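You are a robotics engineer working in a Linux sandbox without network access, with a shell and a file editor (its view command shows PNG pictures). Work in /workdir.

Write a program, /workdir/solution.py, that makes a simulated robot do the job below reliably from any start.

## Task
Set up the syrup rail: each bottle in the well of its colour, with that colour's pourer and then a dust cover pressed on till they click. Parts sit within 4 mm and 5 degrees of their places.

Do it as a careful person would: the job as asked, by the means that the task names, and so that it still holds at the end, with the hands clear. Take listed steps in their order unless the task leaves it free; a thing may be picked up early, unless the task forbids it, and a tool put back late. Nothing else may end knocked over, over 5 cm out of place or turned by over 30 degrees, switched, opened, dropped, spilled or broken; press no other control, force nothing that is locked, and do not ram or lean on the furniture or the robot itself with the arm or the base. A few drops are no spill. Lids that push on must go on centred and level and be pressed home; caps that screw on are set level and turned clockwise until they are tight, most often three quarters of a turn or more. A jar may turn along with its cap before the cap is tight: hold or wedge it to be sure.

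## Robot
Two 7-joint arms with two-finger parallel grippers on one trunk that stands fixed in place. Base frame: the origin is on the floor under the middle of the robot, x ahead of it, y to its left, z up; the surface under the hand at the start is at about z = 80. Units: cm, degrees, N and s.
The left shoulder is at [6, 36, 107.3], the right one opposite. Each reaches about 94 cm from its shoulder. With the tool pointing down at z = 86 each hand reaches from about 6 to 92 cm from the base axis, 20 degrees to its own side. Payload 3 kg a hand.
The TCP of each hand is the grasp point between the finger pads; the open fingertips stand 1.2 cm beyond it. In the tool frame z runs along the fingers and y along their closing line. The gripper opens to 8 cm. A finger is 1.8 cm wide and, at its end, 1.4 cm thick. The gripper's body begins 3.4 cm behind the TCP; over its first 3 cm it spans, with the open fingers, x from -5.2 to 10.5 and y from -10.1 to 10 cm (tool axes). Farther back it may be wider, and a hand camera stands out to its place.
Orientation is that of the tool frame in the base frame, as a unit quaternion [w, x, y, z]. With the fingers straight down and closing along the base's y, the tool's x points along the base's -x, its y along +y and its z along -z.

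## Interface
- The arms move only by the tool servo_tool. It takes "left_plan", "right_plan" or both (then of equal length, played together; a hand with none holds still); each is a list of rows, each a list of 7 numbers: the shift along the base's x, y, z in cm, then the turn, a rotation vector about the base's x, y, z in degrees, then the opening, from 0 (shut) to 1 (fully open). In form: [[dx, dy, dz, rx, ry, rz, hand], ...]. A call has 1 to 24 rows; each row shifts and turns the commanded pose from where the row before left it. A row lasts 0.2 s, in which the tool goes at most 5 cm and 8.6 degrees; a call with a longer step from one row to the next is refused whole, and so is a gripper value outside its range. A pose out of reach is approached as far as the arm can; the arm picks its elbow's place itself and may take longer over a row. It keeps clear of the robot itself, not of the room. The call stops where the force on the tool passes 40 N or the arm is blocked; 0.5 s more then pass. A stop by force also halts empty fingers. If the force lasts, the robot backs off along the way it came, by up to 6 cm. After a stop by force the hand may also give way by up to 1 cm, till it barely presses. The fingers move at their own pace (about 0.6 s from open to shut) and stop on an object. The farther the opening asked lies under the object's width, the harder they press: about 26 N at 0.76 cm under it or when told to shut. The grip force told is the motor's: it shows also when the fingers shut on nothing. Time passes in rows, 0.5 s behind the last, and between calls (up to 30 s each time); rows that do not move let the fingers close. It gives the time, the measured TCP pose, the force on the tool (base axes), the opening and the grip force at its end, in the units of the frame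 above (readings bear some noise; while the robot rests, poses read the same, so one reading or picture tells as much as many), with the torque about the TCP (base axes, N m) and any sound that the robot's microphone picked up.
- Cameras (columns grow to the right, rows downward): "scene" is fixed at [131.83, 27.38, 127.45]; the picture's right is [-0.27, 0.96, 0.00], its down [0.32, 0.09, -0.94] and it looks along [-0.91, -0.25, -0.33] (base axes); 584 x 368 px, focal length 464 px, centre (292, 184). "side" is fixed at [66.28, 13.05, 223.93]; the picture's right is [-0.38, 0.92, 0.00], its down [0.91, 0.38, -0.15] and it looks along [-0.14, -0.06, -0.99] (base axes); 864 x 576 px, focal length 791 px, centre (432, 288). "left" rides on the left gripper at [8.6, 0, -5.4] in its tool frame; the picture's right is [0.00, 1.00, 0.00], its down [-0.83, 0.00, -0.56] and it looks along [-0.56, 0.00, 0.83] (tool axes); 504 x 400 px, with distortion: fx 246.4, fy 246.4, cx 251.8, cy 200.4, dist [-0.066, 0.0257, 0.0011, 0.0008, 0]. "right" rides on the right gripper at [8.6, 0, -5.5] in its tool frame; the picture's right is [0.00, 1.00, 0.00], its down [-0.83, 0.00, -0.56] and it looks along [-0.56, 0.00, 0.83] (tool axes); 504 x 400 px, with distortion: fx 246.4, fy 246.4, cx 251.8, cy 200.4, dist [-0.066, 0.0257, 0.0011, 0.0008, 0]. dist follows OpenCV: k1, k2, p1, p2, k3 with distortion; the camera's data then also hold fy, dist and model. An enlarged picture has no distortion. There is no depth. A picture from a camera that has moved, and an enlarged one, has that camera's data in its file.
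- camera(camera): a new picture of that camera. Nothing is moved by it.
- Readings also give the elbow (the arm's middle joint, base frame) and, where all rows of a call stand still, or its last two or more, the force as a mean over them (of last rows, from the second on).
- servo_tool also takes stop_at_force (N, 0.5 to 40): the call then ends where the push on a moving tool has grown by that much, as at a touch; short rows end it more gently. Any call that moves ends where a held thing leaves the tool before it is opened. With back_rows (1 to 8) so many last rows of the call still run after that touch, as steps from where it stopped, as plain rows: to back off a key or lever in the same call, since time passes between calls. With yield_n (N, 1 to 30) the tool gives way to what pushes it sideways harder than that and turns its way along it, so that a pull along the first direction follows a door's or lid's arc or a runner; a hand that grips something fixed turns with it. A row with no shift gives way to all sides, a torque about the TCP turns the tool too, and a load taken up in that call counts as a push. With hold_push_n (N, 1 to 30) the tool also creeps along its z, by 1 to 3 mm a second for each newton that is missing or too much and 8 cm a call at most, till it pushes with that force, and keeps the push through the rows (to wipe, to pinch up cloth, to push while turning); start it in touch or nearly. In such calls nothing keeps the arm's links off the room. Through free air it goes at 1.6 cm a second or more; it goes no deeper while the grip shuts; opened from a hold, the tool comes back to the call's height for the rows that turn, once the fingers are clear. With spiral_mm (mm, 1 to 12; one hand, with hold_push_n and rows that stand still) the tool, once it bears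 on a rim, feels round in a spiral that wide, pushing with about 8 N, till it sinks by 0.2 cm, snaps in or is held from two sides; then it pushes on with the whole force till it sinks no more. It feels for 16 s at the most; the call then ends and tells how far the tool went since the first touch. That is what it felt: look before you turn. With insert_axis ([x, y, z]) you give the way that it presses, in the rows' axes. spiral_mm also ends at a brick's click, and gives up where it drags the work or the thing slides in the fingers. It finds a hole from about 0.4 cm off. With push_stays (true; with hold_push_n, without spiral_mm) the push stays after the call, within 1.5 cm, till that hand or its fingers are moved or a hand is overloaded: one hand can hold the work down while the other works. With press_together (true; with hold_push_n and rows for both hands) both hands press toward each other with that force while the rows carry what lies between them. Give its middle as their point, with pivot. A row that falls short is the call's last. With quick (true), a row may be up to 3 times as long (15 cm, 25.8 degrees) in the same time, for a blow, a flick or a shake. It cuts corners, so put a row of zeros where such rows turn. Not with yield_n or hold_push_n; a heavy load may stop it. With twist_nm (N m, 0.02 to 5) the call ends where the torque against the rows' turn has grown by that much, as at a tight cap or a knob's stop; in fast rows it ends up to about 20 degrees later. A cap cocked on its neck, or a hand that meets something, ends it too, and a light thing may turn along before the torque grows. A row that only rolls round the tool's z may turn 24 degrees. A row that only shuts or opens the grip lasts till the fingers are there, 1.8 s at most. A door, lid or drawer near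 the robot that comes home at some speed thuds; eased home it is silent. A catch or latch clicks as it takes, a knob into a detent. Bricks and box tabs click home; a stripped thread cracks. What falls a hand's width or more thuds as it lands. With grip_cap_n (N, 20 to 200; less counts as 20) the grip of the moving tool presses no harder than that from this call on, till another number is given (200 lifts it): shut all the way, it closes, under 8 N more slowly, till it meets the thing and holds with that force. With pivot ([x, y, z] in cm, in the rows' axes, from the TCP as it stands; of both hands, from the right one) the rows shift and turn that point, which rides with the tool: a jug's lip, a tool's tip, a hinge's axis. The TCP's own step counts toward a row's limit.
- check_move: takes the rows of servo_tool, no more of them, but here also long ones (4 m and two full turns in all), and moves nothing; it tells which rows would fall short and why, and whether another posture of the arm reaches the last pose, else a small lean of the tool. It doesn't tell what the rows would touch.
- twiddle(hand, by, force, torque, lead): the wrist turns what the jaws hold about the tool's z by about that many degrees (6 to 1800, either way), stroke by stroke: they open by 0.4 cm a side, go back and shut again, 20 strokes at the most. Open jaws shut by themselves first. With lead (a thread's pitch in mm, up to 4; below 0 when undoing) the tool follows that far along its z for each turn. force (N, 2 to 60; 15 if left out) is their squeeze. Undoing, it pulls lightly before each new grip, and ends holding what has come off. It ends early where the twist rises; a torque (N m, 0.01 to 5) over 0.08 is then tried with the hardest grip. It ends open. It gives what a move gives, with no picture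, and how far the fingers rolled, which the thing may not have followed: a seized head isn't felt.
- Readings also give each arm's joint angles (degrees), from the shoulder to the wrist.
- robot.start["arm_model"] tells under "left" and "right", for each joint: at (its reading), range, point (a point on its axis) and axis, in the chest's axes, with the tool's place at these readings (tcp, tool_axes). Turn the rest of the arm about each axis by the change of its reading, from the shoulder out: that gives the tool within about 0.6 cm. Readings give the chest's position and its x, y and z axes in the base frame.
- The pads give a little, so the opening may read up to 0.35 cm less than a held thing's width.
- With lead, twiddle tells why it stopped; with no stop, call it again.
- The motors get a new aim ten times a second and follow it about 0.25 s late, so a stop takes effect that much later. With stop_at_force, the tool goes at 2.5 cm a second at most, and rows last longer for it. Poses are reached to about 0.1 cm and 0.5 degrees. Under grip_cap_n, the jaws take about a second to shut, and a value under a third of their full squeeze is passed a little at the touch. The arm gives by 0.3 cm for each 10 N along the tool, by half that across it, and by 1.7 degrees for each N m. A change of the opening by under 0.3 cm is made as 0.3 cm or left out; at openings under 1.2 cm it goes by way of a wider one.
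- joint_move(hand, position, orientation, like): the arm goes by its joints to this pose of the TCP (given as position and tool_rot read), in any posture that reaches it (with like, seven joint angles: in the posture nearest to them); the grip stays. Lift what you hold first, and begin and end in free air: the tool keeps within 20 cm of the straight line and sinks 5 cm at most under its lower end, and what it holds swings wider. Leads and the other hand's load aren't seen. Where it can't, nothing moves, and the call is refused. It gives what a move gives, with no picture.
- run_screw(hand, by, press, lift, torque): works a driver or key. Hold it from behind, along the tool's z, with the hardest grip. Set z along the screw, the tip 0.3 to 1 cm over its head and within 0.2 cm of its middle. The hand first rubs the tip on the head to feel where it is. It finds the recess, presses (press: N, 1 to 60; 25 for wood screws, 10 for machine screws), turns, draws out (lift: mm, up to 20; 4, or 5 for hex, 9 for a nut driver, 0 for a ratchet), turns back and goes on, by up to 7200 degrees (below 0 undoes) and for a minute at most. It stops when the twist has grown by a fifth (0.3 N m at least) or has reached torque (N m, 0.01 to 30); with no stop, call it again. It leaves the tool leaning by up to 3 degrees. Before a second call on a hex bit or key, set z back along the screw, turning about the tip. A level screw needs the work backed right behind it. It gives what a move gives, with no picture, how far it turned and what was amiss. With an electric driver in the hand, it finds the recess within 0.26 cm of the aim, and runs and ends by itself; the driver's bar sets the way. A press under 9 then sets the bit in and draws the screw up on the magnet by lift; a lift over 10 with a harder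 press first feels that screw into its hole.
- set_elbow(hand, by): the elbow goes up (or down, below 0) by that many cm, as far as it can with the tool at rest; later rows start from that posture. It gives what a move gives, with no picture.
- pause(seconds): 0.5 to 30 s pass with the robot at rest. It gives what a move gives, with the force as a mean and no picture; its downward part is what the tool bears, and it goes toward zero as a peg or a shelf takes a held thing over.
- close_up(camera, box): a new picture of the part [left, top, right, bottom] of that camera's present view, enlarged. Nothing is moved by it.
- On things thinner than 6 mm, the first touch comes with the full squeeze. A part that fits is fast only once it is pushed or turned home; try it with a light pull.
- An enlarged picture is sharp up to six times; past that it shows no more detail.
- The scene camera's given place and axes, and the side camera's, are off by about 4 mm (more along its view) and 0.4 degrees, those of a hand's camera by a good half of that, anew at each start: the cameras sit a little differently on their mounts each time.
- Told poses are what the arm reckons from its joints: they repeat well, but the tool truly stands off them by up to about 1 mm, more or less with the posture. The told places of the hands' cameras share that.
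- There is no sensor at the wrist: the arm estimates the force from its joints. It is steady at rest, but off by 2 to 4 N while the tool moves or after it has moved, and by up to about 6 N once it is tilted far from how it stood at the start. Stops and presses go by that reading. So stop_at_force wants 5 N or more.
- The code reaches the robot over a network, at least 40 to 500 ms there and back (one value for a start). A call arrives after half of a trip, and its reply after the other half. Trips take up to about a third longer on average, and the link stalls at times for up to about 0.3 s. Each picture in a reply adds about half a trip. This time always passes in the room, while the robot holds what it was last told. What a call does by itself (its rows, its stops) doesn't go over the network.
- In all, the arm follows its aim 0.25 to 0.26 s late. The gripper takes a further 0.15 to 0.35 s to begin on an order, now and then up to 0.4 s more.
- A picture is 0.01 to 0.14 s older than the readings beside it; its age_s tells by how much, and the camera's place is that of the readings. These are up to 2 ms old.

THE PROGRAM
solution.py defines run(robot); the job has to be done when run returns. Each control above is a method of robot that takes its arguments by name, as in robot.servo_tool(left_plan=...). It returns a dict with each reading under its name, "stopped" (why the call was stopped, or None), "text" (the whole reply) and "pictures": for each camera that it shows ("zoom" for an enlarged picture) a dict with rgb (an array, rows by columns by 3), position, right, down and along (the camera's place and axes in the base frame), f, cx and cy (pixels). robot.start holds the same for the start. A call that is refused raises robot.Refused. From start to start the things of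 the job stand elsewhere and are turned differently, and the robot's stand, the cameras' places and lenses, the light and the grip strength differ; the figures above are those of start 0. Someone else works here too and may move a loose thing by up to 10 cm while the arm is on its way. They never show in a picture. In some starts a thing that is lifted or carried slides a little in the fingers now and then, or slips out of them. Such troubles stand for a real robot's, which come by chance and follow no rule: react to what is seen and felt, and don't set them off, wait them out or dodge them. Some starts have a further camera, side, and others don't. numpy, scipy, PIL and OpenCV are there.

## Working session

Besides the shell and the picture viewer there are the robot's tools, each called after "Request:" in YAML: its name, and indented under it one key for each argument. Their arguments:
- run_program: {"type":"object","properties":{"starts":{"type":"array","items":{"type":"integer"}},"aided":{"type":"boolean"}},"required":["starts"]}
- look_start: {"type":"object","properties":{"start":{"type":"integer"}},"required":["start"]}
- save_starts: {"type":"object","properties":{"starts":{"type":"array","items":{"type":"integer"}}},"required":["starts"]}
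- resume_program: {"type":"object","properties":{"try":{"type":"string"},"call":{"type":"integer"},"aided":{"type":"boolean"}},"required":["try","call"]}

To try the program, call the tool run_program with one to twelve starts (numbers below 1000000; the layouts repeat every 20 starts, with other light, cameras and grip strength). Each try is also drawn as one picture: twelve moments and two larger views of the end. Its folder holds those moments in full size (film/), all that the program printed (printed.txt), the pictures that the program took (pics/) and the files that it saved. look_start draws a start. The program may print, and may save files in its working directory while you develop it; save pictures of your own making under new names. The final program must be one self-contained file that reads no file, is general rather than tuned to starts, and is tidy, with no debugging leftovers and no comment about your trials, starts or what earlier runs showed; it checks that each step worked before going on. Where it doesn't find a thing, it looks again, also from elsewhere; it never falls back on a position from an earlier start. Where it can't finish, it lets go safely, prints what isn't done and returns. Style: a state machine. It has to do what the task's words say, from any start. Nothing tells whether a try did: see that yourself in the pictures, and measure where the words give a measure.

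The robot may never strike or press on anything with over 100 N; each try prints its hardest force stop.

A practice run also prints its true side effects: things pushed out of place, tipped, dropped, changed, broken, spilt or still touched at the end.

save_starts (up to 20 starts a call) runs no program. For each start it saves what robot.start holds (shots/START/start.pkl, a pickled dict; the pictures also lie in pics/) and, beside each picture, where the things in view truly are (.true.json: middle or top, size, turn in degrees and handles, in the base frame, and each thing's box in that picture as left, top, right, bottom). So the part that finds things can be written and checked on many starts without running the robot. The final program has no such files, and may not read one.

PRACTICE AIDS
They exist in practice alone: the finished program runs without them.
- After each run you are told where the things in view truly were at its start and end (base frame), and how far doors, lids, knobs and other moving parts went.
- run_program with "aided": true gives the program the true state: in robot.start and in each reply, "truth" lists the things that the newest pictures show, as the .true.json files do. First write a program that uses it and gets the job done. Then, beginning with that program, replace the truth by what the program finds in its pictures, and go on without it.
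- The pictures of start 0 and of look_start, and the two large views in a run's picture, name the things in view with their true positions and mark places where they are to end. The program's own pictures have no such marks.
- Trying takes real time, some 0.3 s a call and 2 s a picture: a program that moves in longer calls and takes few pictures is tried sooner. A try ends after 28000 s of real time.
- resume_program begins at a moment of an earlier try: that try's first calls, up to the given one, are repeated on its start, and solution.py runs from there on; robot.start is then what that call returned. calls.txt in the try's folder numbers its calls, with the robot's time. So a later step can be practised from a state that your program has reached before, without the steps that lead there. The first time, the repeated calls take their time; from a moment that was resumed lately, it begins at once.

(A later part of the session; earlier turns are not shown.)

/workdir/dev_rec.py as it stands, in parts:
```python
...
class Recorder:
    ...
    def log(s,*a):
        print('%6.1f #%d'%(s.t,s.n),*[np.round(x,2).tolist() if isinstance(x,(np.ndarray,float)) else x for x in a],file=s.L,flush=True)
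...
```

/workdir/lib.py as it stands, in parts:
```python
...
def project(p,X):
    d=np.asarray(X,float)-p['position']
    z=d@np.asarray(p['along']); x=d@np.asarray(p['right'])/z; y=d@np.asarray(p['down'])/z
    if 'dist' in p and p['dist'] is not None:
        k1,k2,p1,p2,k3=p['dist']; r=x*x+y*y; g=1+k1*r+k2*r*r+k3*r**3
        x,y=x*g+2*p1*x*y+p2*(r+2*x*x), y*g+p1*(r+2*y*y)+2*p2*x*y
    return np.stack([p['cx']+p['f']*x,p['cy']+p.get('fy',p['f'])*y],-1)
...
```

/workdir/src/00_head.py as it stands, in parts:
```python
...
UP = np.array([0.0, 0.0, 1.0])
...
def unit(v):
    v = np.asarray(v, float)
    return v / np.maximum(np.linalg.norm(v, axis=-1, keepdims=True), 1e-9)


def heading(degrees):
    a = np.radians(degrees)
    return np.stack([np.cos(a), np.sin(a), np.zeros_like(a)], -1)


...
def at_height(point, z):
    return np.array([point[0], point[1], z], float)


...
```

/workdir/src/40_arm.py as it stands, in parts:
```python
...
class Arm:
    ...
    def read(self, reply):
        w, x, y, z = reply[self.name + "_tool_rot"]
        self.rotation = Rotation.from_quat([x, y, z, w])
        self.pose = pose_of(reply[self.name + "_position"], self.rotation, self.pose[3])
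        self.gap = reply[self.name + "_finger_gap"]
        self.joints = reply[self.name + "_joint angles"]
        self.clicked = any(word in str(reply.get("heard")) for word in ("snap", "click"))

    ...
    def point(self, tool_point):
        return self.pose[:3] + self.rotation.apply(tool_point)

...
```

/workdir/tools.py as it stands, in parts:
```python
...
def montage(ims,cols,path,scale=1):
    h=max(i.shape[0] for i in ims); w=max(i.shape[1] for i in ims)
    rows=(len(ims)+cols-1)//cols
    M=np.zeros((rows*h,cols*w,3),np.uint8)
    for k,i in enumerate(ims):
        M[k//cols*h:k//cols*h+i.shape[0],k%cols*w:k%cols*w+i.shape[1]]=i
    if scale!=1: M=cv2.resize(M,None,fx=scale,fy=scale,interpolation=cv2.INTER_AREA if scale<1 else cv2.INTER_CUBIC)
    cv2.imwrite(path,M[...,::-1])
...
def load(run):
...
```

```bash
cd /workdir && cat > colstat.py <<'EOF'
from tools import *
runs=[f'009_start{s}' for s in (8,9,10,14,15,16,18,19)]+[f'012_start{s}' for s in (21,22,23,25,26,27)]
rows=[]
def samp(p,X):
    uv=project(p,X); uv=uv[(uv[:,0]>2)&(uv[:,0]<500)&(uv[:,1]>2)&(uv[:,1]<262)].round().astype(int)
    return np.median(p['rgb'][uv[:,1],uv[:,0]],0) if len(uv)>5 else None
a=np.radians(np.arange(0,360,20)); ring=np.stack([np.cos(a),np.sin(a),0*a],-1)
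pics=[]
for r in runs:
  for d in load(r):
    if d['key']!='zoom' and (d['tag'] in('survey0','pourer') or (r[:3]=='009' and d['tag'] in('survey','cal'))): pics.append((d['p'],d['truth']))
for p,T in pics:
    S={}
    S['palm']=np.median(p['rgb'][394:].reshape(-1,3),0)
    im=p['rgb'][:260].reshape(-1,3).astype(float)+4; l=np.log(im); u=l[:,0]-l[:,1]
    m=u<-.2; S['cloth']=np.median(im[m],0)-4
    for t in T:
        c=np.array(t['centre'])
        if t['name']=='syrup rail':
            ax=np.array([np.cos(np.radians(t['yaw'])),np.sin(np.radians(t['yaw'])),0]); n=np.cross([0,0,1],ax)
            S['plate']=samp(p,c+[0,0,-1.6]+np.linspace(-15,15,20)[:,None]*ax-4.3*n)
            if p['position'][2]<106:
              for k,nm in zip((-1.5,-.5,.5,1.5),'RYGP'): S['well'+nm]=samp(p,c+k*7.95*ax+[0,0,2.3]+2.82*ring)
        elif t['name']=='pourer board': S['wood']=samp(p,c+[0,0,-.8]+ring*1.5)
        elif t['name'].endswith(' pourer') and p['position'][2]<106 and c[2]<86: S['collar'+t['name'][0]]=samp(p,c+[0,0,-.5]+ring*.95)
    rows.append({k:np.log(v+4) for k,v in S.items() if v is not None})
uv=lambda l:np.array([l[0]-l[1],l[2]-l[1]])
for ref in(None,'cloth','palm','plate'):
    print('ref',ref)
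    for k in sorted({k for r in rows for k in r}):
        v=np.array([uv(r[k])-(uv(r[ref]) if ref else 0) for r in rows if k in r and (ref is None or ref in r)])
        if len(v)>3 and k!=ref: print('  %-8s'%k,len(v),np.median(v,0).round(2),(np.percentile(v,95,0)-np.percentile(v,5,0)).round(2),end=';')
    print()
EOF
python colstat.py
```

```text
ref None
  cloth    145 [-0.42  0.02] [0.14 0.09];  collarg  22 [-0.53 -0.45] [0.45 0.24];  collarp  29 [0.31 0.49] [0.2  0.28];  collarr  8 [ 0.67 -0.06] [0.14 0.14];  collary  20 [ 0.13 -0.75] [0.13 0.31];  palm     145 [0.03 0.03] [0.25 0.27];  plate    123 [0.03 0.02] [0.21 0.18];  wellG    49 [-0.53 -0.33] [0.43 0.29];  wellP    47 [0.32 0.55] [0.31 0.44];  wellR    40 [0.81 0.09] [0.57 0.17];  wellY    48 [ 0.19 -0.75] [0.17 0.4 ];  wood     52 [ 0.19 -0.27] [0.09 0.21];
ref cloth
  collarg  22 [-0.12 -0.46] [0.47 0.22];  collarp  29 [0.71 0.47] [0.2  0.28];  collarr  8 [ 1.08 -0.06] [0.14 0.11];  collary  20 [ 0.54 -0.76] [0.15 0.34];  palm     145 [0.44 0.01] [0.24 0.25];  plate    123 [ 0.45 -0.  ] [0.15 0.16];  wellG    49 [-0.1  -0.37] [0.48 0.29];  wellP    47 [0.73 0.53] [0.3  0.43];  wellR    40 [1.25 0.07] [0.53 0.09];  wellY    48 [ 0.6  -0.79] [0.12 0.39];  wood     52 [ 0.6  -0.29] [0.09 0.2 ];
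ref palm
  cloth    145 [-0.44 -0.01] [0.24 0.25];  collarg  22 [-0.66 -0.42] [0.53 0.29];  collarp  29 [0.18 0.6 ] [0.22 0.38];  collarr  8 [0.56 0.01] [0.16 0.2 ];  collary  20 [ 0.02 -0.73] [0.24 0.35];  plate    123 [ 0.01 -0.02] [0.33 0.22];  wellG    49 [-0.56 -0.4 ] [0.61 0.31];  wellP    47 [0.26 0.51] [0.38 0.57];  wellR    40 [0.81 0.02] [0.54 0.19];  wellY    48 [ 0.16 -0.8 ] [0.31 0.47];  wood     52 [ 0.1  -0.28] [0.17 0.2 ];
ref plate
  cloth    123 [-0.45  0.  ] [0.15 0.16];  collarg  6 [-0.78 -0.54] [0.17 0.18];  collarp  7 [0.3  0.44] [0.13 0.23];  collary  11 [ 0.11 -0.74] [0.34 0.36];  palm     123 [-0.01  0.02] [0.33 0.22];  wellG    49 [-0.61 -0.36] [0.51 0.49];  wellP    45 [0.27 0.52] [0.38 0.48];  wellR    40 [0.76 0.05] [0.53 0.3 ];  wellY    48 [ 0.13 -0.8 ] [0.24 0.54];  wood     30 [ 0.17 -0.3 ] [0.15 0.31];
```

```bash
cd /workdir && python - <<'EOF'
from tools import *
C=[];P=[];B=[]
for s in (21,22,23,25,26,27):
    for d in load(f'012_start{s}'):
        if d['key']=='zoom' and d['tag'].startswith('close'):
            x,y=map(float,d['tag'].split()[-2:]); t=min(d['truth'],key=lambda t:np.hypot(t['centre'][0]-x,t['centre'][1]-y))
            if t['tilt']>10: (C if 'cover' in d['tag'] else P if 'pourer' in d['tag'] else B).append(d['p']['rgb'][:,54:450])
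print(len(C),len(P),len(B))
montage(C[::2][:15]+P[::3][:5]+B[::2][:5],5,'v/a.png',.7)
EOF
```

```text
34 16 14
```

View /workdir/v/a.png

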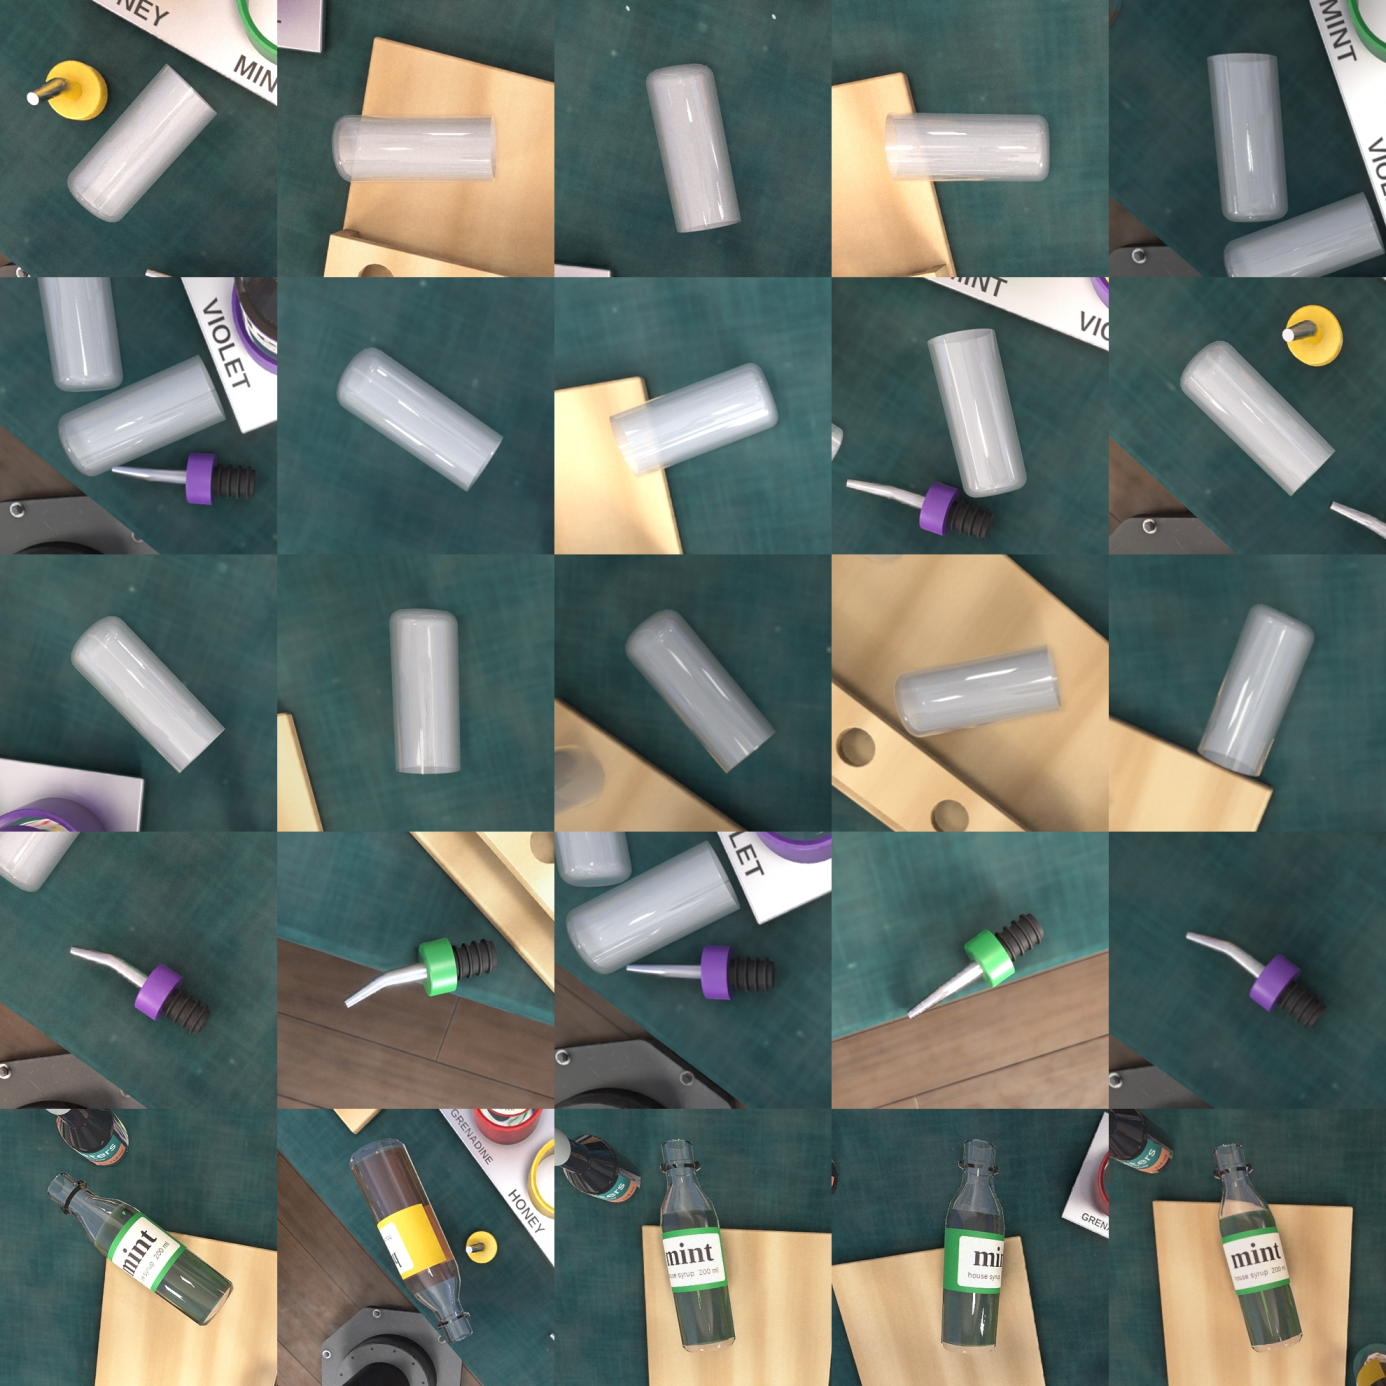

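```bash
cd /workdir && cat > src/10_things.py <<'EOF'
# ---------------------------------------------------------------- the things

COLOURS = ("red", "yellow", "green", "purple")


@dataclass(frozen=True)
class Piece:
    """A convex stretch of a round thing: (radius, height) corners, its paint and its say in a fit."""
    corners: tuple
    paint: str
    weight: float = 1.0
    ends: tuple = (True, True)      # whether its lower and its upper end face show in that paint


@dataclass(frozen=True)
class Kind:
    name: str
    pieces: tuple                   # the first one is what the thing is known by
    stands: tuple                   # the heights of what it may stand on, over the table
    height: float
    radius: float


WELL = Kind("well", (Piece(((2.97, 0), (2.97, 3.8)), "colour"),), (0.8,), 3.8, 2.97)
BOTTLE = Kind("bottle", (Piece(((2.5, 5.2), (2.5, 10.3)), "label", 1.0, (False, False)),
                         Piece(((2.5, 0.1), (2.5, 11.4), (2.2, 12.5), (1.26, 14.3)), "glass", 1.0, (True, True)),
                         Piece(((1.26, 14.3), (1.26, 17.5)), "glass", 0.3)), (0.0, 0.9), 17.5, 2.5)
POURER = Kind("pourer", (Piece(((1.35, 2.2), (1.35, 3.5)), "colour"),
                         Piece(((0.85, 0), (1.0, 2.2)), "black", 0.6, (True, False)),
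                         Piece(((0.41, 3.5), (0.41, 5.6)), "glass", 0.3, (False, False))), (0.0, 1.3), 7.9, 1.35)
COVER = Kind("cover", (Piece(((1.7, 0), (1.7, 7.3), (1.5, 7.85), (1.0, 8.1)), "pale"),), (0.0, 0.9), 8.1, 1.7)


@dataclass(eq=False)
class Thing:
    kind: Kind
    colour: str
    foot: np.ndarray                # the middle of its lower end
    axis: np.ndarray = field(default_factory=UP.copy)
    score: float = 0.0
    bend: float = None              # the azimuth towards which a pourer's spout is bent

    def __str__(self):
        return " ".join(filter(None, (self.colour, self.kind.name)))

    def at(self, height):
        return self.foot + height * self.axis

    @property
    def middle(self):
        return self.at(self.kind.height / 2)

    @property
    def upright(self):
        return self.axis[2] > 0.98


def hand_boxes(gap):
    """The hand as boxes in the tool's frame, rows of (low corner, high corner); the fingers come first."""
    y = gap / 2
    return np.array([
        [[-0.9, y, -0.7], [0.9, y + 1.4, 1.2]], [[-0.9, -y - 1.4, -0.7], [0.9, -y, 1.2]],
        [[-1.1, y + 0.4, -3.45], [1.1, y + 2.7, -0.7]], [[-1.1, -y - 2.7, -3.45], [1.1, -y - 0.4, -0.7]],
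        [[-2.1, -10.1, -5.0], [2.1, 10.1, -3.45]], [[-3.2, -10.3, -10.5], [3.2, 10.3, -5.0]],
        [[-5.2, -1.5, -8.2], [-2.1, 1.5, -4.5]], [[2.1, -1.6, -8.2], [10.6, 1.6, -4.6]],
        [[-5.2, -5.2, -27.0], [5.2, 5.2, -10.5]]])


def corners_of(boxes):
    picks = np.array(list(itertools.product((0, 1), repeat=3)))
    return boxes[:, picks, np.arange(3)]


EOF
cat > src/20_vision.py <<'EOF'
# ---------------------------------------------------------------- seeing

def ramp(values, zero, one):
    return np.clip((values - zero) / (one - zero), 0, 1)


def paints_of(rgb):
    """Maps of how much each pixel looks like each paint, from 0 to 1."""
    rgb = cv2.GaussianBlur(rgb.astype(np.float32), (0, 0), 0.6)
    log = np.log(rgb + 4)
    u, v, light = log[..., 0] - log[..., 1], log[..., 2] - log[..., 1], rgb.max(-1)
    tint, lit = np.hypot(u, v), ramp(light, 35, 70)
    paints = {
        "red": ramp(u, 0.3, 0.55) * ramp(v, -0.35, -0.15) * ramp(u - v, 0.15, 0.4) * lit,
        "yellow": ramp(v + 0.5 * u, -0.3, -0.55) * ramp(u, -0.25, -0.08) * ramp(u, 0.6, 0.4) * lit,
        "green": ramp(v, -0.1, -0.28) * ramp(u, -0.1, -0.35) * lit,
        "purple": ramp(v, 0.16, 0.38) * ramp(u, -0.05, 0.12) * ramp(v - u, -0.2, 0) * lit,
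        "pale": ramp(tint, 0.38, 0.06) * ramp(light, 60, 110),
        "black": ramp(light, 110, 70) * ramp(u, -0.35, -0.12),
        "cloth": ramp(u, -0.15, -0.25) * ramp(v, -0.25, -0.15) * ramp(light, 25, 40) * ramp(light, 170, 140),
        "wood": ramp(u - v, 0.2, 0.3) * ramp(v, -0.7, -0.6) * ramp(u, 0.45, 0.35) * ramp(u, -0.15, -0.05) * ramp(light, 120, 150),
        "glass": log + 2 * (log - log.mean(-1, keepdims=True))}
    for colour in COLOURS:
        paints["label " + colour] = np.maximum(paints[colour], paints["pale"] * ramp(light, 110, 150))
    return paints


class View:
    """A picture together with the camera that took it."""

    def __init__(self, picture, mount=np.zeros(6), hand=None):
        self.picture = picture
        self.focal = np.array([picture["f"], picture.get("fy", picture["f"])])
        self.centre = np.array([picture["cx"], picture["cy"]])
        self.dist = np.array(picture.get("dist") or np.zeros(5), float)
        self.remount(mount)
        self.paints, self.blurred = paints_of(picture["rgb"]), {}
        self.paints["seen"] = np.ones(picture["rgb"].shape[:2], np.float32)
        for corners in ([] if hand is None else hand):
            hull = cv2.convexHull(self.project(corners).astype(np.int32))
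            cv2.fillConvexPoly(self.paints["seen"], hull, 0)

    def remount(self, mount):
        """Corrects the camera's told place by a shift and a turn in its own axes."""
        axes = np.array([self.picture[key] for key in ("right", "down", "along")], float)
        self.eye = self.picture["position"] + mount[:3] @ axes
        self.axes = Rotation.from_rotvec(mount[3:], degrees=True).as_matrix() @ axes

    def project(self, points):
        local = (points - self.eye) @ self.axes.T
        flat = local[..., :2] / np.maximum(local[..., 2:], 0.5)
        if self.dist.any():
            k1, k2, p1, p2, k3 = self.dist
            r2 = np.minimum(np.sum(flat * flat, -1, keepdims=True), 3.0)
            flat = flat * (1 + r2 * (k1 + r2 * (k2 + r2 * k3)) + 2 * flat @ [[p2], [p1]]) + r2 * [p2, p1]
        return flat * self.focal + self.centre

    def scale(self, point):
        """Pixels to the cm at a point."""
        return self.focal[0] / max((point - self.eye) @ self.axes[2], 3.0)

    def sample(self, paint, pixels, blur=0.0):
        key = paint, round(blur)
        if key not in self.blurred:
            self.blurred[key] = cv2.GaussianBlur(self.paints[paint], (0, 0), key[1]) if key[1] else self.paints[paint]
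        flat = pixels.reshape(-1, 2).astype(np.float32)
        padded = np.resize(flat, (len(flat) // 1024 + 1, 1024, 2))
        values = cv2.remap(self.blurred[key], padded, None, cv2.INTER_LINEAR, borderValue=0)
        return values.reshape(-1, *values.shape[2:])[:len(flat)].reshape(pixels.shape[:-1] + values.shape[2:])


def outline(piece, feet, axes, eye):
    """The outline of a piece in many poses as seen from `eye`: closed lines of points, and which of their edges count."""
    corners = np.array(piece.corners, float)
    rise = np.sum((eye - feet) * axes, -1, keepdims=True)
    across = eye - feet - rise * axes
    facing = unit(across + 1e-6)
    slopes = np.diff(corners[:, 0]) / np.diff(corners[:, 1])
    limit = (corners[:-1, 0] + slopes * (rise - corners[:-1, 1])) / (np.linalg.norm(across, axis=-1, keepdims=True) + 1e-6)
    lower = np.pi * (rise < corners[0, 1]) * piece.ends[0]
    upper = np.pi * (rise > corners[-1, 1]) * piece.ends[1]
    angles = np.repeat(np.concatenate([lower, np.arccos(np.clip(limit, -1, 1)), upper], -1), 2, -1)[:, 1:-1]
    steps = np.arange(0, angles.shape[1] - 0.99, 1 / 6)
    blend = np.maximum(0, 1 - abs(steps[:, None] - np.arange(angles.shape[1])))
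    angles, shape = angles @ blend.T, blend @ np.repeat(corners, 2, 0)
    angles, shape = np.concatenate([angles, -angles[:, ::-1]], -1), np.concatenate([shape, shape[::-1]])
    rim = np.cos(angles)[..., None] * facing[:, None] + np.sin(angles)[..., None] * np.cross(axes, facing)[:, None]
    points = feet[:, None] + shape[:, 1:] * axes[:, None] + shape[:, :1] * rim
    return points, abs(np.sin((angles[:, 1:] + angles[:, :-1]) / 2)) > 1e-6


def paint_of(piece, colour):
    return {"colour": colour, "label": "label %s" % colour}.get(piece.paint, piece.paint)


def match(kind, colour, feet, axes, views, slack):
    """How well each pose's outline lies on edges in the views, within `slack` cm: from about 0 to 1."""
    total, weights = np.zeros(len(feet)), np.zeros(len(feet))
    for view, piece in itertools.product(views, kind.pieces):
        points, counts = outline(piece, feet, axes, view.eye)
        pixels = view.project(points)
        edges, middles = np.diff(pixels, axis=1), (pixels[:, 1:] + pixels[:, :-1]) / 2
        scale = view.scale(feet.mean(0) + axes.mean(0) * piece.corners[-1][1])
        reach = max(slack * scale, 1.0)
        inward = reach * unit(edges[..., ::-1] * [1, -1])
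        inside, outside = (view.sample(paint_of(piece, colour), middles + sign * inward, reach / 2) for sign in (1, -1))
        if piece.paint == "glass":
            contrast = np.tanh(np.linalg.norm(inside - outside, axis=-1) / 1.2)
        else:
            contrast = np.tanh(1.6 * (inside - outside))
        seen = np.minimum(view.sample("seen", middles + inward), view.sample("seen", middles - inward))
        lengths = piece.weight * counts * np.linalg.norm(edges, axis=-1)
        lengths /= np.maximum(lengths.sum(1, keepdims=True) / piece.weight, 2 * piece.corners[0][0] * scale)
        total += np.sum(lengths * seen * contrast, 1)
        weights += np.sum(lengths * (0.75 * seen + 0.25), 1)
    return total / np.maximum(weights, 1e-6)


def climb(score, spread, slacks, count=60):
    """Searches round zero, ever more finely, for the parameters with the best `score(parameters, slack)`."""
    random = np.random.default_rng(0)
    best, spread = np.zeros(len(spread)), np.array(spread, float)
    for slack in slacks:
        tries = best + spread * random.standard_normal((count, len(spread)))
        tries[0] = best
        good = tries[np.argsort(-score(tries, slack))[:count // 7]]
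        best, spread = good.mean(0), 0.35 * spread + 0.65 * np.sqrt(np.mean((good - best) ** 2, 0) + 0.5 * (good.mean(0) - best) ** 2)
    return best, score(best[None], slacks[-1])[0]


def refine(thing, views, spread=(0.5, 0.5, 0), turn=0.0, slack=0.12):
    """The pose near the thing's that fits the views best; `spread` (cm) and `turn` (degrees) say how far to seek."""
    pivot = np.mean(thing.kind.pieces[0].corners, 0)[1]

    def poses(steps):
        axes = Rotation.from_rotvec(steps[:, 3:], degrees=True).apply(thing.axis)
        return thing.at(pivot) + steps[:, :3] - pivot * axes, axes

    def score(steps, now):
        return match(thing.kind, thing.colour, *poses(steps), views, now)

    slacks = np.r_[np.geomspace(max(0.7 * max(spread), slack), slack, 10 if turn else 6), [slack] * (6 if turn else 3)]
    best, value = climb(score, [*spread, turn, turn, turn], slacks, 84 if turn else 56)
    feet, axes = poses(best[None])
    return Thing(thing.kind, thing.colour, feet[0], axes[0], value)


EOF
cat > dv.py <<'EOF'
import glob,time,sys
from tools import load,montage,start,truth
for f in sorted(glob.glob('src/*.py')): exec(compile(open(f).read(),f,'exec'))
def rot_q(q): return Rotation.from_quat([q[1],q[2],q[3],q[0]])
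def mkview(d,mount=np.zeros(6)):
    hand=None
    if d['h'] in('left','right'): hand=np.array(d['pos'])+corners_of(hand_boxes(d['gap'])[:5]+np.array([-.1,.1])[:,None])@rot_q(d['rot']).as_matrix().T
    return View(d['p'],mount,hand)
NAMES={'grenadine':'red','honey':'yellow','mint':'green','violet':'purple'}
def true_things(T):
    out=[]
    for t in T:
        n=t['name']; c=np.array(t['centre'])
        if n=='syrup rail':
            for k,col in zip((-1.5,-.5,.5,1.5),COLOURS): out.append(Thing(WELL,col,at_height(c+k*7.95*heading(t['yaw']),80.8)))
            continue
        if n.endswith('syrup bottle'): kind,col=BOTTLE,NAMES[n.split()[0]]
        elif n.endswith(' pourer'): kind,col=POURER,n.split()[0]
        elif 'dust cover' in n: kind,col=COVER,None
        else: continue
        th=Thing(kind,col,c-UP*kind.height/2); th.t=t; th.c=c; out.append(th)
    return out
def draw(view,things,colour=(255,0,255)):
    im=view.picture['rgb'].copy()
    for t in things:
        for p in t.kind.pieces:
            P,c=outline(p,t.foot[None],t.axis[None],view.eye); q=view.project(P)[0]
            for i in np.nonzero(c[0])[0]: cv2.line(im,tuple((q[i]*16).astype(int).tolist()),tuple((q[i+1]*16).astype(int).tolist()),colour,1,cv2.LINE_AA,4)
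    return im
R9=[f'009_start{s}' for s in (8,9,10,14,15,16,18,19)]; R12=[f'012_start{s}' for s in (21,22,23,25,26,27)]
EOF
python - <<'EOF'
from dv import *
ims=[]
for r,tag,i in(('009_start18','survey',0),('009_start18','survey',1),('012_start25','survey',1),('012_start26','survey',4)):
    d=[d for d in load(r) if d['tag']==tag][i]; v=mkview(d); P=v.paints
    ims.append(draw(v,[t for t in true_things(d['truth']) if not hasattr(t,'t') or t.t['tilt']<5]))
    ims.append((255*np.clip(P['red'][...,None]*[1,0,0]+P['yellow'][...,None]*[1,1,0]+P['green'][...,None]*[0,1,0]+P['purple'][...,None]*[.6,0,1]+P['wood'][...,None]*[.3,.2,.1]+P['cloth'][...,None]*[0,.15,.2],0,1)).astype(np.uint8))
    ims.append((255*np.stack([P['pale']*P['seen'],P['pale']*P['seen'],np.maximum(P['pale']*P['seen'],.5*P['black'])],-1)).astype(np.uint8))
montage(ims,3,'v/a.png',1)
EOF
```

```text
Traceback (most recent call last):
  File "<stdin>", line 4, in <module>
  File "/workdir/dv.py", line 7, in mkview
    if d['h'] in('left','right'): hand=np.array(d['pos'])+corners_of(hand_boxes(d['gap'])[:5]+np.array([-.1,.1])[:,None])@rot_q(d['rot']).as_matrix().T
                                                                     ~~~~~~~~~~^^^^^^^^^^
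  File "src/10_things.py", line 60, in hand_boxes
    y = gap / 2
        ~~~~^~~
TypeError: unsupported operand type(s) for /: 'NoneType' and 'int'
```

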